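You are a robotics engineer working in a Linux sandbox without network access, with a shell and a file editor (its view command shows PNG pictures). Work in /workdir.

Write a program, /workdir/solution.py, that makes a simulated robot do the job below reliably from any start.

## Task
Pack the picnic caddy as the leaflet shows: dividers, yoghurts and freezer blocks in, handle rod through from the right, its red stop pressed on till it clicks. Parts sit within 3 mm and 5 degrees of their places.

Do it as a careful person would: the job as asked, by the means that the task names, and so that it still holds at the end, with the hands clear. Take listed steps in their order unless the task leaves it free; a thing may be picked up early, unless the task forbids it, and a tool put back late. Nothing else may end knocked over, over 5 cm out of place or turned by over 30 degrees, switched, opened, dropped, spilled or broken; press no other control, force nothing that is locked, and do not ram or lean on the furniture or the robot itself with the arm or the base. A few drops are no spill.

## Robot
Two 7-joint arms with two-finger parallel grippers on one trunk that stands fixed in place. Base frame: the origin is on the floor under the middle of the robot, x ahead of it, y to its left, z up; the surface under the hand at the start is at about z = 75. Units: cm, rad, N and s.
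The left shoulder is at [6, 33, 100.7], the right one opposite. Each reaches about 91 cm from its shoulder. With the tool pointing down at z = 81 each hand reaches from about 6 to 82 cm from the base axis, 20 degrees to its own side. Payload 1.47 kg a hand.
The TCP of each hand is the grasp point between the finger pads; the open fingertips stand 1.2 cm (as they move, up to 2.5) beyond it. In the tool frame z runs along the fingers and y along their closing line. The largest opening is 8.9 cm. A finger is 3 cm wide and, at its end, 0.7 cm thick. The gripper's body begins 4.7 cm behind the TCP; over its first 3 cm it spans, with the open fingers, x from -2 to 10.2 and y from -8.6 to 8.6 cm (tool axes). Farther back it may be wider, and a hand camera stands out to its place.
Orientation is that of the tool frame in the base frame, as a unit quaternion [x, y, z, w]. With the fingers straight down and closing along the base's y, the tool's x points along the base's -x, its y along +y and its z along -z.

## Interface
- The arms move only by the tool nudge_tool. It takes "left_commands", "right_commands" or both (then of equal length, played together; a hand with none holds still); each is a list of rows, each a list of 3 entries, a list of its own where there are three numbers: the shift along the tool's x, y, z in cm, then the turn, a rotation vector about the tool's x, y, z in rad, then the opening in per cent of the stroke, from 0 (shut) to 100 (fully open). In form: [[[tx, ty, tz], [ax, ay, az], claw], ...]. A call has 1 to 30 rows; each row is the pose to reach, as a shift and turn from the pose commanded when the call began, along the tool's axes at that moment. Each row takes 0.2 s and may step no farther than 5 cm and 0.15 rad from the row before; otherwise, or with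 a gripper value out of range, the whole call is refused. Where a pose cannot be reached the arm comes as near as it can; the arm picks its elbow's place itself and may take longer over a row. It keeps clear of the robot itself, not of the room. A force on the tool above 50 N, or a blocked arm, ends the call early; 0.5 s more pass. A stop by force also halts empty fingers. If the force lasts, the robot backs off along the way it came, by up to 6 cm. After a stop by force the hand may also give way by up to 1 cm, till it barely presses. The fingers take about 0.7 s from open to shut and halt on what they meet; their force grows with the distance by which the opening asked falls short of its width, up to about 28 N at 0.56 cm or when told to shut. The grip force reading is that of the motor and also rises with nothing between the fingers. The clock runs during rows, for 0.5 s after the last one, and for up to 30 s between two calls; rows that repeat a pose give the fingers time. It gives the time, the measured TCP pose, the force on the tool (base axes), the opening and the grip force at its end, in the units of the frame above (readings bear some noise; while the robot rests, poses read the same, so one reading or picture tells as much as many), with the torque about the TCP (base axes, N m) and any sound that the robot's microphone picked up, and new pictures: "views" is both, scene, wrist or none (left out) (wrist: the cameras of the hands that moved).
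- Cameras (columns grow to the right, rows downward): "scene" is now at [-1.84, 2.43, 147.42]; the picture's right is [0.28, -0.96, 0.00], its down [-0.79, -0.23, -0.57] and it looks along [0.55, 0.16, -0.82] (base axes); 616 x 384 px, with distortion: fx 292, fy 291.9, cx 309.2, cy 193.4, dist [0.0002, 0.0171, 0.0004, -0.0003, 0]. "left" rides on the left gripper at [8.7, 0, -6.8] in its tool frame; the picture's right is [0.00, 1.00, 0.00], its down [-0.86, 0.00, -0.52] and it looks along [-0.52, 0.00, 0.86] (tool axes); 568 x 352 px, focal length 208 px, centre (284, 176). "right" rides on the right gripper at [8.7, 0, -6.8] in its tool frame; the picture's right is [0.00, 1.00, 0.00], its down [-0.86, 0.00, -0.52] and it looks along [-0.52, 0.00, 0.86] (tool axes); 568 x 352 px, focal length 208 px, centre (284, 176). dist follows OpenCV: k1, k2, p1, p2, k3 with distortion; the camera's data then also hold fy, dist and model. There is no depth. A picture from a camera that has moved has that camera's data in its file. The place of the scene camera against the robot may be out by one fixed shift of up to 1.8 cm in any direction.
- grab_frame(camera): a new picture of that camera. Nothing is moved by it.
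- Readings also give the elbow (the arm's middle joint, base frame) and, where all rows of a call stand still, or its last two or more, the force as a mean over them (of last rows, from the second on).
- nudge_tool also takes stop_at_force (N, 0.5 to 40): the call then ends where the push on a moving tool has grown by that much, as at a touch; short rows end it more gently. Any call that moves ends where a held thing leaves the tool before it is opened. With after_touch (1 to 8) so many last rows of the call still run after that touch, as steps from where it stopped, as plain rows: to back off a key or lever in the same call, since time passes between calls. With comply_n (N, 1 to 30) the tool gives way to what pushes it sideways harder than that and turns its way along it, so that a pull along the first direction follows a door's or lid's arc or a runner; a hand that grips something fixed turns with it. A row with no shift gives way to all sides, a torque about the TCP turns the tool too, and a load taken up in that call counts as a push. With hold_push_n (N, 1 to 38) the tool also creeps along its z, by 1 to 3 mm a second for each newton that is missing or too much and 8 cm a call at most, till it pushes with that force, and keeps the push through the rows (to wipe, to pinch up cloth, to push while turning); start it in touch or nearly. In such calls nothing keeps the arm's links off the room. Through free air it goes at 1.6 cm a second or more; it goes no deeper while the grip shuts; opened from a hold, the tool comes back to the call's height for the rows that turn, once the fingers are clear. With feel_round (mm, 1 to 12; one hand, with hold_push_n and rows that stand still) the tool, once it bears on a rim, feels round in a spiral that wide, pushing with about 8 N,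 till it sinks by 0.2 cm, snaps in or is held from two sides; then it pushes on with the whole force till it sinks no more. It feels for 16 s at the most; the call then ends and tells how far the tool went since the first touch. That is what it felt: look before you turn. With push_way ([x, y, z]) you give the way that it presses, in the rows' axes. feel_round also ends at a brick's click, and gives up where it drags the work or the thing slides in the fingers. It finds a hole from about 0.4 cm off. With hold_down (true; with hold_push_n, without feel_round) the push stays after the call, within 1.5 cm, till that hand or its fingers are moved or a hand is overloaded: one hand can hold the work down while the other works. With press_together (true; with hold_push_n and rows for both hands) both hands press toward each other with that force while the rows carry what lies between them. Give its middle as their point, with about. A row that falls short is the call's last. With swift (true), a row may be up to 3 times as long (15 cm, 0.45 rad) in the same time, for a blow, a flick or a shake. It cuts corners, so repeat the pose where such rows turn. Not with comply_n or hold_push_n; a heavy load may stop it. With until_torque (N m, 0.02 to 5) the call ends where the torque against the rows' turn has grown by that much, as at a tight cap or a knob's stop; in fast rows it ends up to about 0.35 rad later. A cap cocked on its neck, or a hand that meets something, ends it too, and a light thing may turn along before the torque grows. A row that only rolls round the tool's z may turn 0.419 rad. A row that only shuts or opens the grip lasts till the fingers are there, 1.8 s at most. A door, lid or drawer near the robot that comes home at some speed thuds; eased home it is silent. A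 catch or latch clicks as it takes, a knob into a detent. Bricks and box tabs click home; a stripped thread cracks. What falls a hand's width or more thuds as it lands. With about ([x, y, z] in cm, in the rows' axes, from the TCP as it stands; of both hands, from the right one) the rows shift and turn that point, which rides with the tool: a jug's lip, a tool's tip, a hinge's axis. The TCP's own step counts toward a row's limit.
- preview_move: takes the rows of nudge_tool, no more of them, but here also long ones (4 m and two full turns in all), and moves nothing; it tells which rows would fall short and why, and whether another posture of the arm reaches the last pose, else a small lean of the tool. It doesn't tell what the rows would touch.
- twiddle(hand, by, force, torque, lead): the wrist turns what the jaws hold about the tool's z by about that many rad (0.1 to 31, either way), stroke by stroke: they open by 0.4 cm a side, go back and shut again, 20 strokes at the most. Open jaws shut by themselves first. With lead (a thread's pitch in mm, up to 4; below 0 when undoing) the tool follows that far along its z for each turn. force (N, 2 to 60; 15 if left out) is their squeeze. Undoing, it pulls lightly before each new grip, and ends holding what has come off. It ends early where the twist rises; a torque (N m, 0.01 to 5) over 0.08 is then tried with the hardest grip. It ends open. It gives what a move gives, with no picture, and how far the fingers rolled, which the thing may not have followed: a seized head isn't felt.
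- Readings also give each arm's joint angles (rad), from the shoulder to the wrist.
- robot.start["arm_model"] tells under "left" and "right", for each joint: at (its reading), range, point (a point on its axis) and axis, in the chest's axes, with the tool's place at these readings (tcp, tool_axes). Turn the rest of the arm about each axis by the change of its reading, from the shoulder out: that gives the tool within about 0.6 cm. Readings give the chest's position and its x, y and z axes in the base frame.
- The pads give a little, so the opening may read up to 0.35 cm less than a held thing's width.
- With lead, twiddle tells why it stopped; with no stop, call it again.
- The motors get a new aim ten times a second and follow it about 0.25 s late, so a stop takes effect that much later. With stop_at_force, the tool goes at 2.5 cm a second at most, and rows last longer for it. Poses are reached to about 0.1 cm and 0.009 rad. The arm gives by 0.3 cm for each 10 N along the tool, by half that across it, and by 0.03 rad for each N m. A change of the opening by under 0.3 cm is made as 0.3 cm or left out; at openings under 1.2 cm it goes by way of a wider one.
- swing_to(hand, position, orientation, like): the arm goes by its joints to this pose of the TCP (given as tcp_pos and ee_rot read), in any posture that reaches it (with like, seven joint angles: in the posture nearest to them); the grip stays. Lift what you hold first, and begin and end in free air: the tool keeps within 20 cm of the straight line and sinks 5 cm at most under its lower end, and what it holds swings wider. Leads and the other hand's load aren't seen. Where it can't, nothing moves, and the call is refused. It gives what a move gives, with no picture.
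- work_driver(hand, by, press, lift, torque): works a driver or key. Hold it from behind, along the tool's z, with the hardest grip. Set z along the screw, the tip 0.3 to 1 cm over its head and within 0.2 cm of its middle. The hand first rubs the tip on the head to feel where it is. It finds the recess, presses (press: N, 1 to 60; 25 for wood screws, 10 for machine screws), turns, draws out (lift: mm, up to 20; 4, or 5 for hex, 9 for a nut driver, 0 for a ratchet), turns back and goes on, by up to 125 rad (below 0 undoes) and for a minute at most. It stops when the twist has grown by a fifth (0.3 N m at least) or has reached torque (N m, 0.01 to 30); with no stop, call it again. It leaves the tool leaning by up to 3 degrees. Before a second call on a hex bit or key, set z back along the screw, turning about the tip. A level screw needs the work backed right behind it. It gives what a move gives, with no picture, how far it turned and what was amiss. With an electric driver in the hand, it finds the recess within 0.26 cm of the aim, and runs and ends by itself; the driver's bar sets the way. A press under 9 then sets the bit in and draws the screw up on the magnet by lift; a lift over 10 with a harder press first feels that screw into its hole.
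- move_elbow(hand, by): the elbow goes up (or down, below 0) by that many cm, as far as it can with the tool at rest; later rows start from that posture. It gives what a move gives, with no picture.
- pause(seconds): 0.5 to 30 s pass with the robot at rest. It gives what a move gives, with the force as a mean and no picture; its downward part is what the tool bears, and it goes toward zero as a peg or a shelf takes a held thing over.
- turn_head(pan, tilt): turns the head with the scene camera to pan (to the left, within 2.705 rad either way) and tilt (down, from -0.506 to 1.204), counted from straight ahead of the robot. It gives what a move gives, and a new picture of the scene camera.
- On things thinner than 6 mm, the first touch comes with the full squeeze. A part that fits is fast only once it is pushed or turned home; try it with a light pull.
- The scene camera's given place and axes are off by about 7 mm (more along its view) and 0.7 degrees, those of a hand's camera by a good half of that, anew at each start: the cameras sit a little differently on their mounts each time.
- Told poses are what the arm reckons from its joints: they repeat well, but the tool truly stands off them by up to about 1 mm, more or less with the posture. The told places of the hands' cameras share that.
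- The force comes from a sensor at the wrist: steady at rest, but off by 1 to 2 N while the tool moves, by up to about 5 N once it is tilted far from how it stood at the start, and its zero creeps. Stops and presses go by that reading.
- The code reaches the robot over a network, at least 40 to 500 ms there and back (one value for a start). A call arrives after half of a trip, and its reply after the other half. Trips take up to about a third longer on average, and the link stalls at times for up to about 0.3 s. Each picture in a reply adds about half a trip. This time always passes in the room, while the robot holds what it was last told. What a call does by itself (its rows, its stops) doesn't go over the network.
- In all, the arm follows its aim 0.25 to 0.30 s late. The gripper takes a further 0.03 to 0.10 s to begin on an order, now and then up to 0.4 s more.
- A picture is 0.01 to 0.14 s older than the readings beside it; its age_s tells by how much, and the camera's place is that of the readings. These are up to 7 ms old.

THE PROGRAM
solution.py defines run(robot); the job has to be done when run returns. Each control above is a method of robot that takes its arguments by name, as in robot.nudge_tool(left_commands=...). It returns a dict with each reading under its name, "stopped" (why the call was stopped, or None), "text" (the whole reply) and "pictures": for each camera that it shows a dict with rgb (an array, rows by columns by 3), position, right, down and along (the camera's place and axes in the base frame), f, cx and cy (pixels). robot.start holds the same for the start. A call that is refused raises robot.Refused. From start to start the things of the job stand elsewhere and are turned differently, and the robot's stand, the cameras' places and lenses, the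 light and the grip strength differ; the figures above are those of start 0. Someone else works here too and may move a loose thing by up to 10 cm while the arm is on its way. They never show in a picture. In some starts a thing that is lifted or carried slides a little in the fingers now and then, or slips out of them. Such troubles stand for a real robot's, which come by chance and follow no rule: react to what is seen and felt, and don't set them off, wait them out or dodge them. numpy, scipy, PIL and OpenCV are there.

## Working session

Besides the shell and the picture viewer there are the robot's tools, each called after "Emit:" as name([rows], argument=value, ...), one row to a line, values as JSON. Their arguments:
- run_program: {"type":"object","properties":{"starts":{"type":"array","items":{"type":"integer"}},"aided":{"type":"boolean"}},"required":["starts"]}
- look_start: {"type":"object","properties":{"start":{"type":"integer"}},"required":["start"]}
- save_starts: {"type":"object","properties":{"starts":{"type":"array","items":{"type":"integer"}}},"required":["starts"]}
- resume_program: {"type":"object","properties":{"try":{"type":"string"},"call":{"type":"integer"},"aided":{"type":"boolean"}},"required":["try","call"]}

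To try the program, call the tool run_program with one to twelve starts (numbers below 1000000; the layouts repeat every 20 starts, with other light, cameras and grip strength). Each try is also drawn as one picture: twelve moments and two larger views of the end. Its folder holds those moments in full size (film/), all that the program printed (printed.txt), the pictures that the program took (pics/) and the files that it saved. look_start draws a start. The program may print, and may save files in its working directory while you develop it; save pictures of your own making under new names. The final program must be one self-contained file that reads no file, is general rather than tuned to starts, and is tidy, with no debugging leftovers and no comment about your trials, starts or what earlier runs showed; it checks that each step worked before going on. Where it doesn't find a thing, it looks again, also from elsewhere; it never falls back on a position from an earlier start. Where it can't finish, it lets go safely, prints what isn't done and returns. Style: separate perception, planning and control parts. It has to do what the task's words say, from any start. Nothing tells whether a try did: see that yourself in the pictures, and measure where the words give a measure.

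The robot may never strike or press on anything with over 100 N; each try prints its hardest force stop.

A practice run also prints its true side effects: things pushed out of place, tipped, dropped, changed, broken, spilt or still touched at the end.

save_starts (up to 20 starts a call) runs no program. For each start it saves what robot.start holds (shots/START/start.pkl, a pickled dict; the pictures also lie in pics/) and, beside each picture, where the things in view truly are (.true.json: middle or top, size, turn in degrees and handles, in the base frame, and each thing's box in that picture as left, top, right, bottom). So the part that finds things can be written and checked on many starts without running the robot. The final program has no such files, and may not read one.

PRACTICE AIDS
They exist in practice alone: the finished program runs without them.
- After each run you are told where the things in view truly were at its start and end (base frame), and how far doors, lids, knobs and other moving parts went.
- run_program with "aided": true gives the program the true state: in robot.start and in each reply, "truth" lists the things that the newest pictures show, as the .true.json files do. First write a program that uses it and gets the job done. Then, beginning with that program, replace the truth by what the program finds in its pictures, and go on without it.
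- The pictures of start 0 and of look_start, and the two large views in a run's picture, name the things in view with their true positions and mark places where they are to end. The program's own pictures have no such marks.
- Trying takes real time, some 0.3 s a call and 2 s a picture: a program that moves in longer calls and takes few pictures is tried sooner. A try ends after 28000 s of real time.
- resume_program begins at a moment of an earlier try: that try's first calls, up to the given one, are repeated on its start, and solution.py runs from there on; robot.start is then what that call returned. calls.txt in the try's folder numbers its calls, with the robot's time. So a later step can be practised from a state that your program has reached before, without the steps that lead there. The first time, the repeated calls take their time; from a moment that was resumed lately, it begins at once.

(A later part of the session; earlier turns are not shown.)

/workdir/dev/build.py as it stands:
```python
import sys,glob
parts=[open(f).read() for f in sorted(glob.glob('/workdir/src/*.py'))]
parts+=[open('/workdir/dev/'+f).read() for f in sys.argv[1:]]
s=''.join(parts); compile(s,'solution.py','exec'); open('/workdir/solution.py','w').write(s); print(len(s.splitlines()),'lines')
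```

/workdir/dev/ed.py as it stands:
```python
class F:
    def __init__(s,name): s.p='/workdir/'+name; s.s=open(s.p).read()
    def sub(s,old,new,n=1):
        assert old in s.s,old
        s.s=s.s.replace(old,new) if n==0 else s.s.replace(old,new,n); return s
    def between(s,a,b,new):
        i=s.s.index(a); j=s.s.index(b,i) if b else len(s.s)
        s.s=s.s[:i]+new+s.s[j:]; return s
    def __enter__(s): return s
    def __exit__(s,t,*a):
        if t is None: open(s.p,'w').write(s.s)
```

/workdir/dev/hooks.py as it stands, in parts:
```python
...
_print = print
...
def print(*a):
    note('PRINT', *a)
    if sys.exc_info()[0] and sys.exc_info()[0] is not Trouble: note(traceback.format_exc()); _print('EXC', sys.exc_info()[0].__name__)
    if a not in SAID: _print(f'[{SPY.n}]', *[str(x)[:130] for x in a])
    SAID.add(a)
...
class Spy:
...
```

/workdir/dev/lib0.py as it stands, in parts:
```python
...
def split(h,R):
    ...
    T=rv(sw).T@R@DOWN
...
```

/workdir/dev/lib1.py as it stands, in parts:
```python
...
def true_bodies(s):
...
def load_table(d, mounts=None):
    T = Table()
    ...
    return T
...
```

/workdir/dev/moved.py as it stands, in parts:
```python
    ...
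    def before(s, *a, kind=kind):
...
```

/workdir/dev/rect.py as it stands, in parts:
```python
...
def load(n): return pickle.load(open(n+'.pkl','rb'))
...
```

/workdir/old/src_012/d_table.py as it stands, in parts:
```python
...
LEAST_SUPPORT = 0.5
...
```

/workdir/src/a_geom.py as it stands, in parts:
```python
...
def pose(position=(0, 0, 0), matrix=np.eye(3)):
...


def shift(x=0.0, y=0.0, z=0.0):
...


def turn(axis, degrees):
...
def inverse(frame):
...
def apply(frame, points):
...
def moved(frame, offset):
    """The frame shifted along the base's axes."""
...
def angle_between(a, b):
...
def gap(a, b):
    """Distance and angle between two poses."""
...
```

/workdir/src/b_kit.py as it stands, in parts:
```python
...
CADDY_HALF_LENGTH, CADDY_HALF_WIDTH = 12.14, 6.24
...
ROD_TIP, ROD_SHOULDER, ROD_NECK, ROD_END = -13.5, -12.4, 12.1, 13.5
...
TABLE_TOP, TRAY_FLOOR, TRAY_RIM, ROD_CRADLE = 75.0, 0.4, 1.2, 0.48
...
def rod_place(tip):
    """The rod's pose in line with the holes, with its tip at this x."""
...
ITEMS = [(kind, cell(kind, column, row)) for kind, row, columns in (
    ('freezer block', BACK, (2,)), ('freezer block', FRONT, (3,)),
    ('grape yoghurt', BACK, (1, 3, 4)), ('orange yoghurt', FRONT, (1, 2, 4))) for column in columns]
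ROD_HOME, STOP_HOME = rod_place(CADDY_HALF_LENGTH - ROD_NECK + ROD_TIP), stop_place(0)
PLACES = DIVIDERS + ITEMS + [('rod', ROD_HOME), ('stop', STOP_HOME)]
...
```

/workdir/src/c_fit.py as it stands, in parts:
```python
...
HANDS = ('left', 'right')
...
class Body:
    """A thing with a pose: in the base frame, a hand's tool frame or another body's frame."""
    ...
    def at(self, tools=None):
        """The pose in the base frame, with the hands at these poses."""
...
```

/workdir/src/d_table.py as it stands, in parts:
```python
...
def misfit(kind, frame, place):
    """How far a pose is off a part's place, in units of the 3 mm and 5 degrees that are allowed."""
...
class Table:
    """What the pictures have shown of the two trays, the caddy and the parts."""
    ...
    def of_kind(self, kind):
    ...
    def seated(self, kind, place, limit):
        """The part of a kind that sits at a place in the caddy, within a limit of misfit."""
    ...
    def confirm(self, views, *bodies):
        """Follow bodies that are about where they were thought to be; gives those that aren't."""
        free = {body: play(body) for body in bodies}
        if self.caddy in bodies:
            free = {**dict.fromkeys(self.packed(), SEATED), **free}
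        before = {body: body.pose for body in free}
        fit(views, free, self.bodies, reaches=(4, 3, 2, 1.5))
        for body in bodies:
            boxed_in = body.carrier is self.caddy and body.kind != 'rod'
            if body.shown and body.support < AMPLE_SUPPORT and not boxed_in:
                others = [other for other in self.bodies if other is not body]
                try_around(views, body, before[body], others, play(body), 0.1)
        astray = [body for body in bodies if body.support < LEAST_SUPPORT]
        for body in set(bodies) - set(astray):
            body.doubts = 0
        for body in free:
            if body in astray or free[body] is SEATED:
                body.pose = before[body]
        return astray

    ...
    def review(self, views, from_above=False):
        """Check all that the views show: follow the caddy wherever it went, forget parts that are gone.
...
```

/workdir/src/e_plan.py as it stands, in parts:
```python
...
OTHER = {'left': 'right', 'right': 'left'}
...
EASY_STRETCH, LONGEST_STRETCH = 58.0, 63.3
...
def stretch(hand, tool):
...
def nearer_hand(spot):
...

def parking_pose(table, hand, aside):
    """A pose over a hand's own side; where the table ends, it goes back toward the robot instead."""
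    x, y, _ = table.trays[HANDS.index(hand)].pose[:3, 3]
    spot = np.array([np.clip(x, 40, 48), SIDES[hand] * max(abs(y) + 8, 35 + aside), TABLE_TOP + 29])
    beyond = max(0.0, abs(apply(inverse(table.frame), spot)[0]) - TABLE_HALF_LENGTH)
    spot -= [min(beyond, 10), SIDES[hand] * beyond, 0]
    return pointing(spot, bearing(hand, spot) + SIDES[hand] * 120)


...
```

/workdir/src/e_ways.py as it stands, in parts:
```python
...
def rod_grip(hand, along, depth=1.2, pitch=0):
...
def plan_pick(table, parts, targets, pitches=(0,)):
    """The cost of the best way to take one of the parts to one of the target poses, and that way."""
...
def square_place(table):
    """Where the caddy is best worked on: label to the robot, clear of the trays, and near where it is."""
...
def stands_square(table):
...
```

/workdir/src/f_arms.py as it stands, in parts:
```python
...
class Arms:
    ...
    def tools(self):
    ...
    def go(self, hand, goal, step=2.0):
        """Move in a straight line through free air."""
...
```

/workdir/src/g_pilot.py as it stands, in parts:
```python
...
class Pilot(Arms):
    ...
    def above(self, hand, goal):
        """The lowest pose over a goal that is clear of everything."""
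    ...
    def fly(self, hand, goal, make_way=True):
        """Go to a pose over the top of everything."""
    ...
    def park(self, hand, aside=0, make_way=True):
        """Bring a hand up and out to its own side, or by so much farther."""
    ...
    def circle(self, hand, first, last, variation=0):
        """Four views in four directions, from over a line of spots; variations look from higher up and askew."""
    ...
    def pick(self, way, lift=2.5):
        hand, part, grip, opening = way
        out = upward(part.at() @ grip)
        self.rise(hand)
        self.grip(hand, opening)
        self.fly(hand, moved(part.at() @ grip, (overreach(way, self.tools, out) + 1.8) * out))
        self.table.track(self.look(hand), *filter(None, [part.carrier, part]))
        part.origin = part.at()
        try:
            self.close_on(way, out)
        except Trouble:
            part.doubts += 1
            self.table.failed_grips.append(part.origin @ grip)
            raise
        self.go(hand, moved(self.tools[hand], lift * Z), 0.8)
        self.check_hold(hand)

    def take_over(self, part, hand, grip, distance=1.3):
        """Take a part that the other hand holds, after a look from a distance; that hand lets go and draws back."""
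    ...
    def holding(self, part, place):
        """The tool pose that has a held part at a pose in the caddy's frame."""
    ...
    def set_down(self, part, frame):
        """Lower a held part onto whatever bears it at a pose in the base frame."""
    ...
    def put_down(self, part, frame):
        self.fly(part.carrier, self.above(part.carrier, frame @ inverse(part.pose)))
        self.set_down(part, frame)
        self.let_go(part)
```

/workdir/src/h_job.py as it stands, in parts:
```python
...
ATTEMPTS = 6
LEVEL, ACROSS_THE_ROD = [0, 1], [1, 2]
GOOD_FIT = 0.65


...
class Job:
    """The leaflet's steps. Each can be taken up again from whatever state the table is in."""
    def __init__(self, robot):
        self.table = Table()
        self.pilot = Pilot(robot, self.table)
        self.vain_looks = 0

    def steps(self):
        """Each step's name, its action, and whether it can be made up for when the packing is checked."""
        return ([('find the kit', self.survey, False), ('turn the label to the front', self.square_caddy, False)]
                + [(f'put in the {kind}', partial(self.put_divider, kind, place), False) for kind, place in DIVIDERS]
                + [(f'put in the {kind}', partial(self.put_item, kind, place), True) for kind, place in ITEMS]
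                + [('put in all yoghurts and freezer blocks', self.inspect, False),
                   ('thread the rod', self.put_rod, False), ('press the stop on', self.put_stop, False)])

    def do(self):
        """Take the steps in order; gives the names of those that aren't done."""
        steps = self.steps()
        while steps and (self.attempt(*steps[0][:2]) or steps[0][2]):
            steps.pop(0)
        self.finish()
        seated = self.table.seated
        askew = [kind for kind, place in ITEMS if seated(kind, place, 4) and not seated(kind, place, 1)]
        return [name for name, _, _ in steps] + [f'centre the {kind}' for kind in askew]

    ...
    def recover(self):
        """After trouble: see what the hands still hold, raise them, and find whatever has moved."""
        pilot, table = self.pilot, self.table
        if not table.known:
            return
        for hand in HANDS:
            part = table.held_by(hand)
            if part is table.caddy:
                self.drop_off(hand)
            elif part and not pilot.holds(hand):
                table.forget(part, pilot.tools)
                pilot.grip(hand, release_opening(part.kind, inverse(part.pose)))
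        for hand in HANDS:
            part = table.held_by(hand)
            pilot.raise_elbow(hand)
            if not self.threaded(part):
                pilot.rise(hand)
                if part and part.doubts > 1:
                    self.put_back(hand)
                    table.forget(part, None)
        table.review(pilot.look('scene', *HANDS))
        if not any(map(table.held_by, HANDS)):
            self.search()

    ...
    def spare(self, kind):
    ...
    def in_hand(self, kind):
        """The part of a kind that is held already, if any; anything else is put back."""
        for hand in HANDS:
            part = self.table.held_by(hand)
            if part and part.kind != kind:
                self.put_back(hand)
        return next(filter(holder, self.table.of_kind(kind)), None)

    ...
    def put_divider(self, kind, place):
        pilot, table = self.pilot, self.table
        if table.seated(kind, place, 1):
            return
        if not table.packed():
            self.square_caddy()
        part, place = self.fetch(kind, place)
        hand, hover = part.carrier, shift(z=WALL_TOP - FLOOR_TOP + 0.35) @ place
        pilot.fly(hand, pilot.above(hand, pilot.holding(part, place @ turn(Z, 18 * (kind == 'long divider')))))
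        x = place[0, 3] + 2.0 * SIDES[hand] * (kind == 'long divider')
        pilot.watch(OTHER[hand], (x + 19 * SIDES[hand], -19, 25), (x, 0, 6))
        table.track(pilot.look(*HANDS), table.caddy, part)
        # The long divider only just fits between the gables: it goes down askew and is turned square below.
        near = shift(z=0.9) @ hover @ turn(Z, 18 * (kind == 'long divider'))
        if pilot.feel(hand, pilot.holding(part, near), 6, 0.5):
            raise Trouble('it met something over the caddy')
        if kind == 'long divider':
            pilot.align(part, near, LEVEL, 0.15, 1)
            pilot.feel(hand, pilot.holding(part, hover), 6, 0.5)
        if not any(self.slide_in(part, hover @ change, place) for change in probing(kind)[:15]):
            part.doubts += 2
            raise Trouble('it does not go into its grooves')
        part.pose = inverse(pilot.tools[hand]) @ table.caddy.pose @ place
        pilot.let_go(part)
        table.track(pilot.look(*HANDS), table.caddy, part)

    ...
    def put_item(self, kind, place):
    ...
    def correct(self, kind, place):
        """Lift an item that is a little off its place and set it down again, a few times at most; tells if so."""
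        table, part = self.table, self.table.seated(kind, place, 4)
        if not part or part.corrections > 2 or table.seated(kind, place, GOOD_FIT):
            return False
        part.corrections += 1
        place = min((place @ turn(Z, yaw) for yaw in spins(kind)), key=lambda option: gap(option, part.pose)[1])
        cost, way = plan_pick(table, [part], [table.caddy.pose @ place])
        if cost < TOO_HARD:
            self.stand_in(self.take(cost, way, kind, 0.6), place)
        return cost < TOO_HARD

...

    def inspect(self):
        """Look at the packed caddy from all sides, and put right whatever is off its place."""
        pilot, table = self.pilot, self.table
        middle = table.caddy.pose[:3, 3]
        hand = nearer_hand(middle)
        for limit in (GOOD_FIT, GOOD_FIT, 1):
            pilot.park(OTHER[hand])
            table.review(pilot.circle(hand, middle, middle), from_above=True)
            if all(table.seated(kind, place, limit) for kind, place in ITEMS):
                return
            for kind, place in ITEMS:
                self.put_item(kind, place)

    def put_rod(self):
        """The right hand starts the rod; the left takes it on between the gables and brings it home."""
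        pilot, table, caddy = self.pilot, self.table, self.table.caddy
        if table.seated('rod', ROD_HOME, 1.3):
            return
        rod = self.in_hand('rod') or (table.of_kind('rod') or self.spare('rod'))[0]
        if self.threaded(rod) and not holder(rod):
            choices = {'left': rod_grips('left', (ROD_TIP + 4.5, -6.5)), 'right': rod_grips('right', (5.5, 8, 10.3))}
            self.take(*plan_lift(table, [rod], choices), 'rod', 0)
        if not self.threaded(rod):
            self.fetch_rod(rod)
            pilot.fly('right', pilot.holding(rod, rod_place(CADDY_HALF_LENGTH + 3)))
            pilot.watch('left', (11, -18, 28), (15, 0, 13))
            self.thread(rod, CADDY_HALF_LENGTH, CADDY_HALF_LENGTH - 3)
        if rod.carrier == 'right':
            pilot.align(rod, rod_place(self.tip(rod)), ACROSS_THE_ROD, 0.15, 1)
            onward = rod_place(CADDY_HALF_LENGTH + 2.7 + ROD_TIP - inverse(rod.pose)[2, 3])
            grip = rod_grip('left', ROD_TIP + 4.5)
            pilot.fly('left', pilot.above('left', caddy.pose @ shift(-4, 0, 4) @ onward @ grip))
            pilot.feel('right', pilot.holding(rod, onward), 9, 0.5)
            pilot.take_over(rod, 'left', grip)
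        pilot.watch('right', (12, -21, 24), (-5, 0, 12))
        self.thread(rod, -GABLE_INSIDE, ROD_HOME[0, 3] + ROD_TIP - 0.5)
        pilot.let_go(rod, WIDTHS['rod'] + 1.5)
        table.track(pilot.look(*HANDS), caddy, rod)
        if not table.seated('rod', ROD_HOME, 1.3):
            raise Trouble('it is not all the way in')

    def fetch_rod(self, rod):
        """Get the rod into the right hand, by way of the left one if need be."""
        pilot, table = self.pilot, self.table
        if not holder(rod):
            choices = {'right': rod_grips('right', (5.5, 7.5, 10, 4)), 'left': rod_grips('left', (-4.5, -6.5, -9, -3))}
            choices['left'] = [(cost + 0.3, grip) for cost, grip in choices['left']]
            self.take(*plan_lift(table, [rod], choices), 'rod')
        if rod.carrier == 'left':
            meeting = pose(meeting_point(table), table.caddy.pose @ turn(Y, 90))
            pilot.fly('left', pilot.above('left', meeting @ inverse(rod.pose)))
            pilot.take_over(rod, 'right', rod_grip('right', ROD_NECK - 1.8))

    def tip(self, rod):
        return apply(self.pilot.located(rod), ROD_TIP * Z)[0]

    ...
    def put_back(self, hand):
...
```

```bash
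cd /workdir && export OMP_NUM_THREADS=1 OPENBLAS_NUM_THREADS=1; cp -r src old/src_038 && python - <<'E'
import sys; sys.path.insert(0,'dev')
from ed import F
with F('src/d_table.py') as f:
    f.sub('''        """Follow bodies that are about where they were thought to be; gives those that aren't."""''',
'''        """Follow bodies that are about where they were thought to be; gives those that aren't.

        One that seems to have moved has to be seen more clearly.
        """''')
    f.sub('''        astray = [body for body in bodies if body.support < LEAST_SUPPORT]''',
'''        astray = [body for body in bodies if body.support < LEAST_SUPPORT + 0.2 * (gap(before[body], body.pose)[0] > 1)]''')
with F('src/e_plan.py') as f:
    f.sub('''def parking_pose(''','''def raised(hand, tool, most):
    """The pose, raised by as much as the arm reaches, up to a limit."""
    options = [moved(tool, rise * Z) for rise in np.arange(most, 0, -2)]
    return next((option for option in options if stretch(hand, option) < LONGEST_STRETCH - 1.5), tool)


def parking_pose(''')
with F('src/g_pilot.py') as f:
    f.sub('''        self.fly(part.carrier, self.above(part.carrier, frame @ inverse(part.pose)))
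        self.set_down(part, frame)
''','''        """Carry a held part to a pose; one that is in doubt may have swung down in the fingers, and goes high."""
        hand, sag = part.carrier, 0.0
        if part.doubts:
            sag = 0.8 * np.abs(apply(part.pose, part.shape.skeleton)[:, 0]).max()
            self.go(hand, raised(hand, self.tools[hand], sag))
        self.fly(hand, raised(hand, self.above(hand, frame @ inverse(part.pose)), sag))
        self.set_down(part, frame)
''')
with F('src/h_job.py') as f:
    f.sub('''GOOD_FIT = 0.65
''','')
    f.sub('''        self.vain_looks = 0

    def steps''','''        self.vain_looks, self.disturbed = 0, False

    @property
    def good_fit(self):
        """The misfit up to which an item is left alone; more, once the rod is in the way."""
        return 0.9 if self.table.seated('rod', ROD_HOME, 4) else 0.65

    def steps''')
    f.sub('''('press the stop on', self.put_stop, False)])''','''('press the stop on', self.put_stop, False),
                   ('check the packing', self.inspect, False)])''')
    f.sub('''        seated = self.table.seated
        askew = [kind for kind, place in ITEMS if seated(kind, place, 4) and not seated(kind, place, 1)]
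        return [name for name, _, _ in steps] + [f'centre the {kind}' for kind in askew]''',
'''        return ([name for name, _, _ in steps]
                or [f'centre the {kind}' for kind, place in ITEMS if not self.table.seated(kind, place, 1)])''')
    f.sub('''        if not table.known:
            return
''','''        self.disturbed = True
        if not table.known:
            return
''')
    f.sub('''if part and part.doubts > 1:''','''if part and part.doubts:''')
    f.sub('''part.doubts += 2''','''part.doubts += 1''')
    f.sub('''table.seated(kind, place, GOOD_FIT):''','''table.seated(kind, place, self.good_fit):''')
    f.sub('''        for limit in (GOOD_FIT, GOOD_FIT, 1):
            pilot.park(OTHER[hand])
            table.review(pilot.circle(hand, middle, middle), from_above=True)
''','''        for limit in (self.good_fit, self.good_fit, 1):
            pilot.park(OTHER[hand])
            table.review(pilot.circle(hand, middle, middle), from_above=True)
            self.disturbed = False
''')
    f.sub('''        rod = self.in_hand('rod') or (table''','''        if self.disturbed and not any(rod.carrier for rod in table.of_kind('rod')):
            self.inspect()
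        rod = self.in_hand('rod') or (table''')
E
grep -n "doubts" src/*.py | cut -c1-150; cat > dev/m12.py <<'E'
# can items be corrected with the rod in?
exec(open('/workdir/dev/lib1.py').read())
for s in (0,2,4,7,12,16):
    B=true_bodies(s); T=Table(); T.trays=B[:2]; T.caddy=[b for b in B if b.kind=='caddy'][0]
    if not stands_square(T): T.caddy.pose=square_place(T)
    T.parts=[Body(k,p,T.caddy) for k,p in PLACES]; out=[]
    for part in T.parts[4:12]:
        place=part.pose; part.pose=shift(.35,-.3)@place
        c,w=plan_pick(T,[part],[T.caddy.pose@place]); part.pose=place
        out.append(f'{part.kind[0]}{w.hand[0].upper()} {c:.1f}/{angle_between(-Z,(part.at()@w.grip)[:3,2]):.0f}')
    print(s,*out,flush=True)
E
timeout 500 python dev/m12.py
```

```text
src/c_fit.py:93:        self.doubts, self.corrections = 0, 0
src/d_table.py:219:            body.doubts = 0
src/d_table.py:228:            body.doubts += 1
src/d_table.py:241:        for part in [part for part in self.parts if part.doubts and not part.carrier]:
src/d_table.py:245:                   and (part.doubts or play(part) is RESTING and part not in settled)]
src/g_pilot.py:155:            part.doubts += 1
src/g_pilot.py:211:        if part.doubts:
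src/h_job.py:96:                if part and part.doubts:
src/h_job.py:219:            part.doubts += 1
0 fL 3.8/0 fL 3.7/0 gL 12.4/0 gL 19.0/0 gL 13.2/12 oL 24.9/0 oL 12.2/0 oR 9.2/24
2 fL 3.8/0 fL 3.7/0 gL 12.5/0 gL 19.6/0 gL 26.2/12 oL 24.9/0 oL 12.2/0 oR 9.2/24
```

```bash
cd /workdir && export OMP_NUM_THREADS=1 OPENBLAS_NUM_THREADS=1; python - <<'E'
import sys; sys.path.insert(0,'dev')
from ed import F
with F('src/h_job.py') as f:
    f.sub('''LEVEL, ACROSS_THE_ROD = [0, 1], [1, 2]
''','''LEVEL, ACROSS_THE_ROD = [0, 1], [1, 2]
GOOD_FIT, FAIR_FIT = 0.65, 0.85
''')
    f.between('    @property\n    def good_fit','    def steps','')
    f.sub("('check the packing', self.inspect, False)","('check the result', self.check, False)")
    f.sub('''                or [f'centre the {kind}' for kind, place in ITEMS if not self.table.seated(kind, place, 1)])''',
'''                or [f'seat the {kind}' for kind, place in PLACES if not self.table.seated(kind, place, 1)])''')
    f.sub("table.seated(kind, place, self.good_fit):","table.seated(kind, place, GOOD_FIT):")
    f.sub('''        """The part of a kind that is held already, if any; anything else is put back."""''',
'''        """The part of a kind that is held already, if any; anything else, or in doubt, is put back."""''')
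    f.sub("if part and part.kind != kind:","if part and (part.kind != kind or part.doubts):")
    f.between('    def inspect(self):','    def put_rod','''    def look_over(self, hand, limit):
        """Look at the caddy from all sides; tells whether every item sits within a limit of misfit."""
        table, middle = self.table, self.table.caddy.pose[:3, 3]
        table.review(self.pilot.circle(hand, middle, middle), from_above=True)
        self.disturbed = False
        return all(table.seated(kind, place, limit) for kind, place in ITEMS)

    def check(self, limit=1):
        hand = nearer_hand(self.table.caddy.pose[:3, 3])
        self.pilot.park(OTHER[hand])
        return self.look_over(hand, limit)

    def inspect(self):
        """Put right whatever item is off its place; once the rod is in, the fingers have no room for that."""
        for limit in (GOOD_FIT, GOOD_FIT, FAIR_FIT):
            if self.check(limit):
                return
            for kind, place in ITEMS:
                self.put_item(kind, place)

''')
    f.sub('''        if self.disturbed and not any(rod.carrier for rod in table.of_kind('rod')):
            self.inspect()
''','')
    f.sub('''            self.fetch_rod(rod)
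            pilot.fly('right', pilot.holding(rod, rod_place(CADDY_HALF_LENGTH + 3)))
''','''            self.fetch_rod(rod)
            if self.disturbed and not self.look_over('left', FAIR_FIT):
                self.put_back('right')
                self.inspect()
                rod = self.spare('rod')[0]
                self.fetch_rod(rod)
''')
    f.sub('''        """Get the rod into the right hand, by way of the left one if need be."""''',
'''        """Bring the rod before the right gable in the right hand, by way of the left one if need be.

        From then on, the place to put it back to is the empty right tray.
        """''')
    f.sub('''            pilot.take_over(rod, 'right', rod_grip('right', ROD_NECK - 1.8))
''','''            pilot.take_over(rod, 'right', rod_grip('right', ROD_NECK - 1.8))
        rod.origin = table.trays[1].pose @ shift(z=TRAY_FLOOR + 1.0) @ turn(Y, 90)
        pilot.fly('right', pilot.holding(rod, rod_place(CADDY_HALF_LENGTH + 3)))
''')
E
cat > dev/t_from.py <<'E'

def run(robot):
    """Go on with the job from a logged table state."""
    global SPY
    SPY = Spy(robot)
    import pickle
    cfg = eval(open('/workdir/dev/from.cfg').read())
    src = open('/workdir/dev/lib1.py').read().split('def load_table')[1].split('def true_err')[0]
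    exec('def load_table' + src, globals())
    J = Job(SPY); d = pickle.load(open(cfg['state'], 'rb')); T = load_table(d); T.known = True
    for f in cfg['mounts']:
        m = pickle.load(open(f, 'rb')); T.mounts[m['cam']].error, T.mounts[m['cam']].gains = m['error'], m['gains']
    J.table = J.pilot.table = T
    for p in T.parts:
        if p.carrier in HANDS:
            J.pilot.asked[p.carrier] = 0
            p.origin = [b[1] for b in pickle.load(open(cfg['origin'], 'rb'))['bodies'] if b[0] == p.kind][0]
    steps = J.steps()[cfg['step']:]; J.steps = lambda: list(steps)
    _print(J.do())
E
cat > dev/from.cfg <<'E'
dict(state='/workdir/runs/038_start272/v0341.pkl', origin='/workdir/runs/038_start272/v0332.pkl', mounts=['/workdir/runs/038_start272/v0%d.pkl' % n for n in (341,342,343)], step=-3)
E
python dev/build.py hooks.py t_from.py; sed -n 335,342p runs/038_start272/calls.txt | cut -c1-100; grep -n "47.58\|47.43" runs/038_start272/calls.txt | cut -c1-120 | head
```

```text
2649 lines
335 715.4 s nudge_tool
336 717.1 s nudge_tool
337 721.2 s nudge_tool
338 722.5 s nudge_tool
339 726.2 s nudge_tool
340 728.9 s nudge_tool
341 729.1 s grab_frame
342 729.4 s grab_frame
```

```bash
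cd /workdir && wc -l src/*.py && cat dev/t_from.py dev/from.cfg && tail -30 solution.py
```

```text
   212 src/a_geom.py
   154 src/b_kit.py
   348 src/c_fit.py
   245 src/d_find.py
   248 src/d_table.py
   213 src/e_plan.py
   317 src/e_ways.py
   123 src/f_arms.py
   216 src/g_pilot.py
   439 src/h_job.py
  2515 total

def run(robot):
    """Go on with the job from a logged table state."""
    global SPY
    SPY = Spy(robot)
    import pickle
    cfg = eval(open('/workdir/dev/from.cfg').read())
    src = open('/workdir/dev/lib1.py').read().split('def load_table')[1].split('def true_err')[0]
    exec('def load_table' + src, globals())
    J = Job(SPY); d = pickle.load(open(cfg['state'], 'rb')); T = load_table(d); T.known = True
    for f in cfg['mounts']:
        m = pickle.load(open(f, 'rb')); T.mounts[m['cam']].error, T.mounts[m['cam']].gains = m['error'], m['gains']
    J.table = J.pilot.table = T
    for p in T.parts:
        if p.carrier in HANDS:
            J.pilot.asked[p.carrier] = 0
            p.origin = [b[1] for b in pickle.load(open(cfg['origin'], 'rb'))['bodies'] if b[0] == p.kind][0]
    steps = J.steps()[cfg['step']:]; J.steps = lambda: list(steps)
    _print(J.do())
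dict(state='/workdir/runs/038_start272/v0341.pkl', origin='/workdir/runs/038_start272/v0332.pkl', mounts=['/workdir/runs/038_start272/v0%d.pkl' % n for n in (341,342,343)], step=-3)
    t0 = time.time(); r = _plan_handover(*a); note('  handover', round(r[0], 2), r[1][:3, 2], r[2][:3, 3], r[2][:3, 2], f'{time.time() - t0:.1f}s'); return r
_plan_turn = plan_turn
def plan_turn(table, goal, lift):
    r = _plan_turn(table, goal, lift); note('  turn', round(r[0], 2), r[1].hand, r[1].grip[:3, 3], 'to', goal[:2, 3]); return r
_run = run
def run(robot):
    global SPY
    SPY = Spy(robot)
    try: _run(SPY)
    except Exception: note(traceback.format_exc()); _print('CRASH', traceback.format_exc()[-200:])
    _print('calls', SPY.n, 'clock', round(SPY.clock))

def run(robot):
    """Go on with the job from a logged table state."""
    global SPY
    SPY = Spy(robot)
    import pickle
    cfg = eval(open('/workdir/dev/from.cfg').read())
    src = open('/workdir/dev/lib1.py').read().split('def load_table')[1].split('def true_err')[0]
    exec('def load_table' + src, globals())
    J = Job(SPY); d = pickle.load(open(cfg['state'], 'rb')); T = load_table(d); T.known = True
    for f in cfg['mounts']:
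        m = pickle.load(open(f, 'rb')); T.mounts[m['cam']].error, T.mounts[m['cam']].gains = m['error'], m['gains']
    J.table = J.pilot.table = T
    for p in T.parts:
        if p.carrier in HANDS:
            J.pilot.asked[p.carrier] = 0
            p.origin = [b[1] for b in pickle.load(open(cfg['origin'], 'rb'))['bodies'] if b[0] == p.kind][0]
    steps = J.steps()[cfg['step']:]; J.steps = lambda: list(steps)
    _print(J.do())
```

```bash
cd /workdir && cat src/h_job.py
```

```text
# ======================================================================================
# The job
# ======================================================================================

ATTEMPTS = 6
LEVEL, ACROSS_THE_ROD = [0, 1], [1, 2]
GOOD_FIT, FAIR_FIT = 0.65, 0.85


def succeeds(name, action):
    """Carry out an action; if anything goes wrong, say what."""
    try:
        action()
    except Exception as trouble:
        print(f'{name}: {trouble}')
        return False
    return True


class Job:
    """The leaflet's steps. Each can be taken up again from whatever state the table is in."""

    def __init__(self, robot):
        self.table = Table()
        self.pilot = Pilot(robot, self.table)
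        self.vain_looks, self.disturbed = 0, False

    def steps(self):
        """Each step's name, its action, and whether it can be made up for when the packing is checked."""
        return ([('find the kit', self.survey, False), ('turn the label to the front', self.square_caddy, False)]
                + [(f'put in the {kind}', partial(self.put_divider, kind, place), False) for kind, place in DIVIDERS]
                + [(f'put in the {kind}', partial(self.put_item, kind, place), True) for kind, place in ITEMS]
                + [('put in all yoghurts and freezer blocks', self.inspect, False),
                   ('thread the rod', self.put_rod, False), ('press the stop on', self.put_stop, False),
                   ('check the result', self.check, False)])

    def do(self):
        """Take the steps in order; gives the names of those that aren't done."""
        steps = self.steps()
        while steps and (self.attempt(*steps[0][:2]) or steps[0][2]):
            steps.pop(0)
        self.finish()
        return ([name for name, _, _ in steps]
                or [f'seat the {kind}' for kind, place in PLACES if not self.table.seated(kind, place, 1)])

    def attempt(self, name, step):
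        for _ in range(ATTEMPTS):
            if succeeds(name, step):
                return True
            succeeds('recover', self.recover)
        return False

    def survey(self):
        pilot, table = self.pilot, self.table
        views = pilot.look('scene', *HANDS)
        if self.vain_looks % 3 == 0:
            for view in views:
                balance_white(view)
        for pan in (0.6, -0.6, 0.1) if self.vain_looks else ():
            views += pilot.glance(pan)
        self.vain_looks += 1
        table.sketch(views)
        views = []
        for hand, tray, shares in (('right', 1, (0.0, 0.3)), ('left', 0, (0.15, 0.65))):
            spot = table.trays[tray].pose[:3, 3]
            spots = [spot + share * (table.caddy.pose[:3, 3] - spot) for share in shares]
            views += pilot.circle(hand, *spots, self.vain_looks - 1)
            pilot.park(hand)
        table.calibrate(views, *pilot.look('scene'))
        self.vain_looks = 0

    def recover(self):
        """After trouble: see what the hands still hold, raise them, and find whatever has moved."""
        pilot, table = self.pilot, self.table
        self.disturbed = True
        if not table.known:
            return
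        for hand in HANDS:
            part = table.held_by(hand)
            if part is table.caddy:
                self.drop_off(hand)
            elif part and not pilot.holds(hand):
                table.forget(part, pilot.tools)
                pilot.grip(hand, release_opening(part.kind, inverse(part.pose)))
        for hand in HANDS:
            part = table.held_by(hand)
            pilot.raise_elbow(hand)
            if not self.threaded(part):
                pilot.rise(hand)
                if part and part.doubts:
                    self.put_back(hand)
                    table.forget(part, None)
        table.review(pilot.look('scene', *HANDS))
        if not any(map(table.held_by, HANDS)):
            self.search()

    def threaded(self, part):
        """Whether a part is the rod, and sticks in the right gable."""
        if not part or part.kind != 'rod':
            return False
        hole = apply(inverse(self.pilot.located(part)), (GABLE_INSIDE + 0.3, 0, HOLE_HEIGHT))
        return np.hypot(*hole[:2]) < 0.8 and ROD_TIP - 0.3 < hole[2] < ROD_END

    def search(self):
        """Look for missing parts: first where they were last seen, then all over the table."""
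        pilot, table = self.pilot, self.table
        spots = table.clues + [body.pose[:3, 3] for body in (table.caddy, *table.trays) if self.vain_looks < 3]
        table.clues = []
        for spot in spots:
            if table.missing():
                hand = nearer_hand(spot)
                views = pilot.circle(hand, spot, spot, self.vain_looks)
                table.review(views)
                table.add_missing(views, fallen=True)
        table.clues = table.clues if table.missing() else []
        self.vain_looks = self.vain_looks + 1 if table.missing() else 0

    def square_caddy(self):
        pilot, table, caddy = self.pilot, self.table, self.table.caddy
        if stands_square(table):
            return
        goal = square_place(table)
        cost, way, poses = plan_turn(table, goal, 2.8)
        if cost > 2 * TOO_HARD:
            raise Trouble('no hand can turn the caddy')
        self.put_back(way.hand)
        pilot.park(OTHER[way.hand])
        pilot.pick(way, 2.8)
        pilot.travel(way.hand, thinned([pilot.tools[way.hand]] + [frame @ way.grip for frame in poses], 2.0))
        pilot.set_down(caddy, goal)
        table.rest(caddy, goal)
        pilot.grip(way.hand, way.opening)
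        pilot.rise(way.hand)
        views = pilot.look(way.hand, 'scene')
        table.track(views, caddy)
        table.read_label(views)
        if not stands_square(table):
            raise Trouble('the caddy does not face the front')

    def spare(self, kind):
        if not self.table.spare(kind):
            self.search()
        if not self.table.spare(kind):
            raise Trouble(f'no {kind} was found')
        return self.table.spare(kind)

    def in_hand(self, kind):
        """The part of a kind that is held already, if any; anything else, or in doubt, is put back."""
        for hand in HANDS:
            part = self.table.held_by(hand)
            if part and (part.kind != kind or part.doubts):
                self.put_back(hand)
        return next(filter(holder, self.table.of_kind(kind)), None)

    def take(self, cost, way, what, lift=2.5):
        if cost > 2 * TOO_HARD:
            raise Trouble(f'there is no way to take the {what}')
        if 'divider' not in what and what != 'stop':
            self.pilot.park(OTHER[way.hand])
        self.pilot.pick(way, lift)
        return way.part

    def fetch(self, kind, place):
        """Get a part by its top into a hand that reaches its place; gives the part, and its pose in that place."""
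        table, part = self.table, self.in_hand(kind)
        if not part:
            cost, way = plan_fetch(table, self.spare(kind), place)
            if cost > TOO_HARD and 'divider' not in kind and way and stands(way.part.at()):
                self.set_aside(self.take(*plan_lift(table, [way.part], any_grips(kind)), kind))
                cost, way = plan_fetch(table, [way.part], place)
            part = self.take(cost, way, kind)
        if part.pose[2, 2] > -0.7:
            self.hand_over(part, place)
        return part, plan_delivery(table, part.carrier, part, place, inverse(part.pose))[1]

    def hand_over(self, part, place):
        """Pass a part that is held by its side to the other hand, which takes it by its top."""
        pilot, giver = self.pilot, part.carrier
        cost, frame, grip = plan_handover(self.table, part, place)
        if cost > TOO_HARD:
            self.set_aside(part)
            self.table.forget(part, None)
            raise Trouble(f'the {part.kind} has to be taken anew')
        pilot.park(OTHER[giver])
        pilot.fly(giver, pilot.above(giver, frame @ inverse(part.pose)))
        pilot.take_over(part, OTHER[giver], grip, 3.5)
        pilot.park(giver)

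    def set_aside(self, part):
        cost, frame = plan_setting_aside(self.table, part)
        self.pilot.put_down(part, frame if cost < 2 * TOO_HARD else part.origin)

    def put_divider(self, kind, place):
        pilot, table = self.pilot, self.table
        if table.seated(kind, place, 1):
            return
        if not table.packed():
            self.square_caddy()
        part, place = self.fetch(kind, place)
        hand, hover = part.carrier, shift(z=WALL_TOP - FLOOR_TOP + 0.35) @ place
        pilot.fly(hand, pilot.above(hand, pilot.holding(part, place @ turn(Z, 18 * (kind == 'long divider')))))
        x = place[0, 3] + 2.0 * SIDES[hand] * (kind == 'long divider')
        pilot.watch(OTHER[hand], (x + 19 * SIDES[hand], -19, 25), (x, 0, 6))
        table.track(pilot.look(*HANDS), table.caddy, part)
        # The long divider only just fits between the gables: it goes down askew and is turned square below.
        near = shift(z=0.9) @ hover @ turn(Z, 18 * (kind == 'long divider'))
        if pilot.feel(hand, pilot.holding(part, near), 6, 0.5):
            raise Trouble('it met something over the caddy')
        if kind == 'long divider':
            pilot.align(part, near, LEVEL, 0.15, 1)
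            pilot.feel(hand, pilot.holding(part, hover), 6, 0.5)
        if not any(self.slide_in(part, hover @ change, place) for change in probing(kind)[:15]):
            part.doubts += 1
            raise Trouble('it does not go into its grooves')
        part.pose = inverse(pilot.tools[hand]) @ table.caddy.pose @ place
        pilot.let_go(part)
        table.track(pilot.look(*HANDS), table.caddy, part)

    def slide_in(self, part, aim, place):
        """Lower a divider from a pose over its grooves; if it meets something, raise it again and tell so."""
        pilot, hand = self.pilot, part.carrier
        pilot.align(part, aim, LEVEL, 0.05, 3)
        top, floor = pilot.tools[hand], pilot.holding(part, place)[2, 3]
        bottom = moved(top, (floor - 0.4 - top[2, 3]) * Z)
        if not pilot.feel(hand, moved(top, -0.95 * Z), 3, 0.08):
            pilot.feel(hand, bottom, 5, 0.17)
        if 0.3 < pilot.tools[hand][2, 3] - floor < 2.0:
            pilot.feel(hand, bottom, 12, 0.12)
        if pilot.tools[hand][2, 3] - floor < 0.3:
            return True
        pilot.go(hand, top, 0.5)
        return False

    def put_item(self, kind, place):
        pilot, table = self.pilot, self.table
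        if not table.seated(kind, place, 4):
            part, place = self.fetch(kind, place)
            hand, before = part.carrier, part.pose
            pilot.fly(hand, pilot.above(hand, pilot.holding(part, place)))
            if table.confirm(pilot.look(hand), table.caddy, part) or slide(part, before) > 0.3:
                pilot.watch(OTHER[hand], place[:3, 3] + (19 * SIDES[hand], -19, 22), place[:3, 3] + 11 * Z)
                table.track(pilot.look(*HANDS), table.caddy, part)
            # Unless it has clearly slid, it was seen better before it was gripped.
            if slide(part, before) < 0.35:
                part.pose = before
            else:
                pilot.go(hand, pilot.above(hand, pilot.holding(part, place)))
            self.stand_in(part, place)
        while self.correct(kind, place):
            pass
        if not table.seated(kind, place, 4):
            raise Trouble('it does not stand in its compartment')

    def correct(self, kind, place):
        """Lift an item that is a little off its place and set it down again, a few times at most; tells if so."""
        table, part = self.table, self.table.seated(kind, place, 4)
        if not part or part.corrections > 2 or table.seated(kind, place, GOOD_FIT):
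            return False
        part.corrections += 1
        place = min((place @ turn(Z, yaw) for yaw in spins(kind)), key=lambda option: gap(option, part.pose)[1])
        cost, way = plan_pick(table, [part], [table.caddy.pose @ place])
        if cost < TOO_HARD:
            self.stand_in(self.take(cost, way, kind, 0.6), place)
        return cost < TOO_HARD

    def stand_in(self, part, place):
        pilot, hand = self.pilot, part.carrier
        pilot.set_down(part, self.table.caddy.pose @ place)
        pilot.let_go(part)
        self.table.track(pilot.look(hand), self.table.caddy, part)

    def look_over(self, hand, limit):
        """Look at the caddy from all sides; tells whether every item sits within a limit of misfit."""
        table, middle = self.table, self.table.caddy.pose[:3, 3]
        table.review(self.pilot.circle(hand, middle, middle), from_above=True)
        self.disturbed = False
        return all(table.seated(kind, place, limit) for kind, place in ITEMS)

    def check(self, limit=1):
        hand = nearer_hand(self.table.caddy.pose[:3, 3])
        self.pilot.park(OTHER[hand])
        return self.look_over(hand, limit)

    def inspect(self):
        """Put right whatever item is off its place; once the rod is in, the fingers have no room for that."""
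        for limit in (GOOD_FIT, GOOD_FIT, FAIR_FIT):
            if self.check(limit):
                return
            for kind, place in ITEMS:
                self.put_item(kind, place)

    def put_rod(self):
        """The right hand starts the rod; the left takes it on between the gables and brings it home."""
        pilot, table, caddy = self.pilot, self.table, self.table.caddy
        if table.seated('rod', ROD_HOME, 1.3):
            return
        rod = self.in_hand('rod') or (table.of_kind('rod') or self.spare('rod'))[0]
        if self.threaded(rod) and not holder(rod):
            choices = {'left': rod_grips('left', (ROD_TIP + 4.5, -6.5)), 'right': rod_grips('right', (5.5, 8, 10.3))}
            self.take(*plan_lift(table, [rod], choices), 'rod', 0)
        if not self.threaded(rod):
            self.fetch_rod(rod)
            if self.disturbed and not self.look_over('left', FAIR_FIT):
                self.put_back('right')
                self.inspect()
                rod = self.spare('rod')[0]
                self.fetch_rod(rod)
            pilot.watch('left', (11, -18, 28), (15, 0, 13))
            self.thread(rod, CADDY_HALF_LENGTH, CADDY_HALF_LENGTH - 3)
        if rod.carrier == 'right':
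            pilot.align(rod, rod_place(self.tip(rod)), ACROSS_THE_ROD, 0.15, 1)
            onward = rod_place(CADDY_HALF_LENGTH + 2.7 + ROD_TIP - inverse(rod.pose)[2, 3])
            grip = rod_grip('left', ROD_TIP + 4.5)
            pilot.fly('left', pilot.above('left', caddy.pose @ shift(-4, 0, 4) @ onward @ grip))
            pilot.feel('right', pilot.holding(rod, onward), 9, 0.5)
            pilot.take_over(rod, 'left', grip)
        pilot.watch('right', (12, -21, 24), (-5, 0, 12))
        self.thread(rod, -GABLE_INSIDE, ROD_HOME[0, 3] + ROD_TIP - 0.5)
        pilot.let_go(rod, WIDTHS['rod'] + 1.5)
        table.track(pilot.look(*HANDS), caddy, rod)
        if not table.seated('rod', ROD_HOME, 1.3):
            raise Trouble('it is not all the way in')

    def fetch_rod(self, rod):
        """Bring the rod before the right gable in the right hand, by way of the left one if need be.

        From then on, the place to put it back to is the empty right tray.
        """
        pilot, table = self.pilot, self.table
        if not holder(rod):
            choices = {'right': rod_grips('right', (5.5, 7.5, 10, 4)), 'left': rod_grips('left', (-4.5, -6.5, -9, -3))}
            choices['left'] = [(cost + 0.3, grip) for cost, grip in choices['left']]
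            self.take(*plan_lift(table, [rod], choices), 'rod')
        if rod.carrier == 'left':
            meeting = pose(meeting_point(table), table.caddy.pose @ turn(Y, 90))
            pilot.fly('left', pilot.above('left', meeting @ inverse(rod.pose)))
            pilot.take_over(rod, 'right', rod_grip('right', ROD_NECK - 1.8))
        rod.origin = table.trays[1].pose @ shift(z=TRAY_FLOOR + 1.0) @ turn(Y, 90)
        pilot.fly('right', pilot.holding(rod, rod_place(CADDY_HALF_LENGTH + 3)))

    def tip(self, rod):
        return apply(self.pilot.located(rod), ROD_TIP * Z)[0]

    def thread(self, rod, face, end):
        """Bring the rod's tip through the hole in a gable's face, toward an end; both are given by their x."""
        pilot, hand = self.pilot, rod.carrier
        for _ in range(4):
            pilot.align(rod, rod_place(face + 0.6), ACROSS_THE_ROD, 0.1, 4)
            pilot.feel(hand, pilot.holding(rod, rod_place(end)), 5, 0.17)
            if self.tip(rod) < end + 0.9:
                return
            pilot.go(hand, pilot.holding(rod, rod_place(face + 0.6)), 0.5)
        raise Trouble('its tip does not go through the hole')

    def put_stop(self):
        """The left hand sets the stop on the rod's tip and presses it on; the right backs the rod."""
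        pilot, table = self.pilot, self.table
        stop = table.seated('stop', STOP_HOME, 4) or self.fetch_stop()
        if holder(stop):
            pilot.fly('left', pilot.holding(stop, stop_place(4)))
            pilot.watch('right', (-3, -20, 23), (-14, 0, 13))
            pilot.align(stop, stop_place(2.5), ACROSS_THE_ROD, 0.1, 3)
        self.bear_on('right', table.of_kind('rod')[0].pose[0, 3] + ROD_END)
        if holder(stop):
            self.start_stop(stop)
        self.bear_on('left', stop.shape.high[2] - stop.pose[0, 3])
        self.press()

    def fetch_stop(self):
        stop = self.in_hand('stop')
        if not stop:
            stop = self.take(*plan_lift(self.table, self.spare('stop'), {'left': stop_grips()}), 'stop')
            stop.pose = spun(stop.pose, -Z)
        return stop

    def start_stop(self, stop):
        """Slide the stop over the rod's tip, up to its catch, and leave it there."""
        pilot = self.pilot
        for _ in range(4):
            pilot.align(stop, stop_place(1.6), ACROSS_THE_ROD, 0.06, 3)
            met = pilot.feel('left', pilot.holding(stop, stop_place(-1.2)), 6, 0.12)
            if met and pilot.located(stop)[0, 3] > STOP_HOME[0, 3] - 0.45:
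                pilot.let_go(stop, WIDTHS['stop'] + 1.5, -4 * self.table.caddy.pose[:3, 0] + 2 * Z)
                stop.pose = STOP_HOME
                return
            pilot.go('left', pilot.holding(stop, stop_place(1.6)), 0.5)
        raise Trouble('it does not go onto the rod')

    def bear_on(self, hand, distance):
        """Set the side of the shut fingers against the end of the handle that is this far from the middle."""
        pilot, side = self.pilot, -SIDES[hand]
        spot = side * (distance + PAD_HALF_WIDTH), 0, HOLE_HEIGHT + 1.0
        touch = self.table.caddy.pose @ pointing(spot, 90 + 90 * side)
        pilot.grip(hand, 0)
        pilot.fly(hand, touch @ shift(1.5))
        if not pilot.feel(hand, touch @ shift(-0.8), 2.5, 0.1):
            raise Trouble(f'the {hand} hand does not meet the end of the handle')

    def press(self):
        """Press stop and rod together between the hands till the stop clicks."""
        pilot, way = self.pilot, 0.0
        pilot.clicked = False
        while not pilot.clicked and way < 3.5 and max(np.linalg.norm(pilot.force(hand)) for hand in HANDS) < 41:
            if pilot.advance_both(0.15):
                way = 0.0
                break
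            way += 0.15
        pilot.advance_both(-way - 1.2)
        if not pilot.clicked:
            raise Trouble('it did not click')

    def finish(self):
        """Put down whatever is still held, and take the hands away."""
        for action, hand in product((self.put_back, self.drop_off, self.withdraw), HANDS):
            succeeds('clear up', partial(action, hand))

    def put_back(self, hand):
        pilot, part = self.pilot, self.table.held_by(hand)
        if part and pilot.holds(hand) and not self.threaded(part):
            pilot.put_down(part, part.origin)

    def drop_off(self, hand):
        """Lower what could not be put back till something bears it, and let go."""
        pilot, part = self.pilot, self.table.held_by(hand)
        if part:
            if pilot.holds(hand):
                pilot.feel(hand, moved(pilot.tools[hand], (TABLE_TOP - pilot.tools[hand][2, 3]) * Z), 4, 0.3)
            pilot.let_go(part)

    def withdraw(self, hand):
        if self.table.caddy and not self.table.held_by(hand):
            self.pilot.park(hand)


def run(robot):
    undone = Job(robot).do()
    print('Not done: ' + '; '.join(undone) if undone else 'The caddy is packed.')
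```

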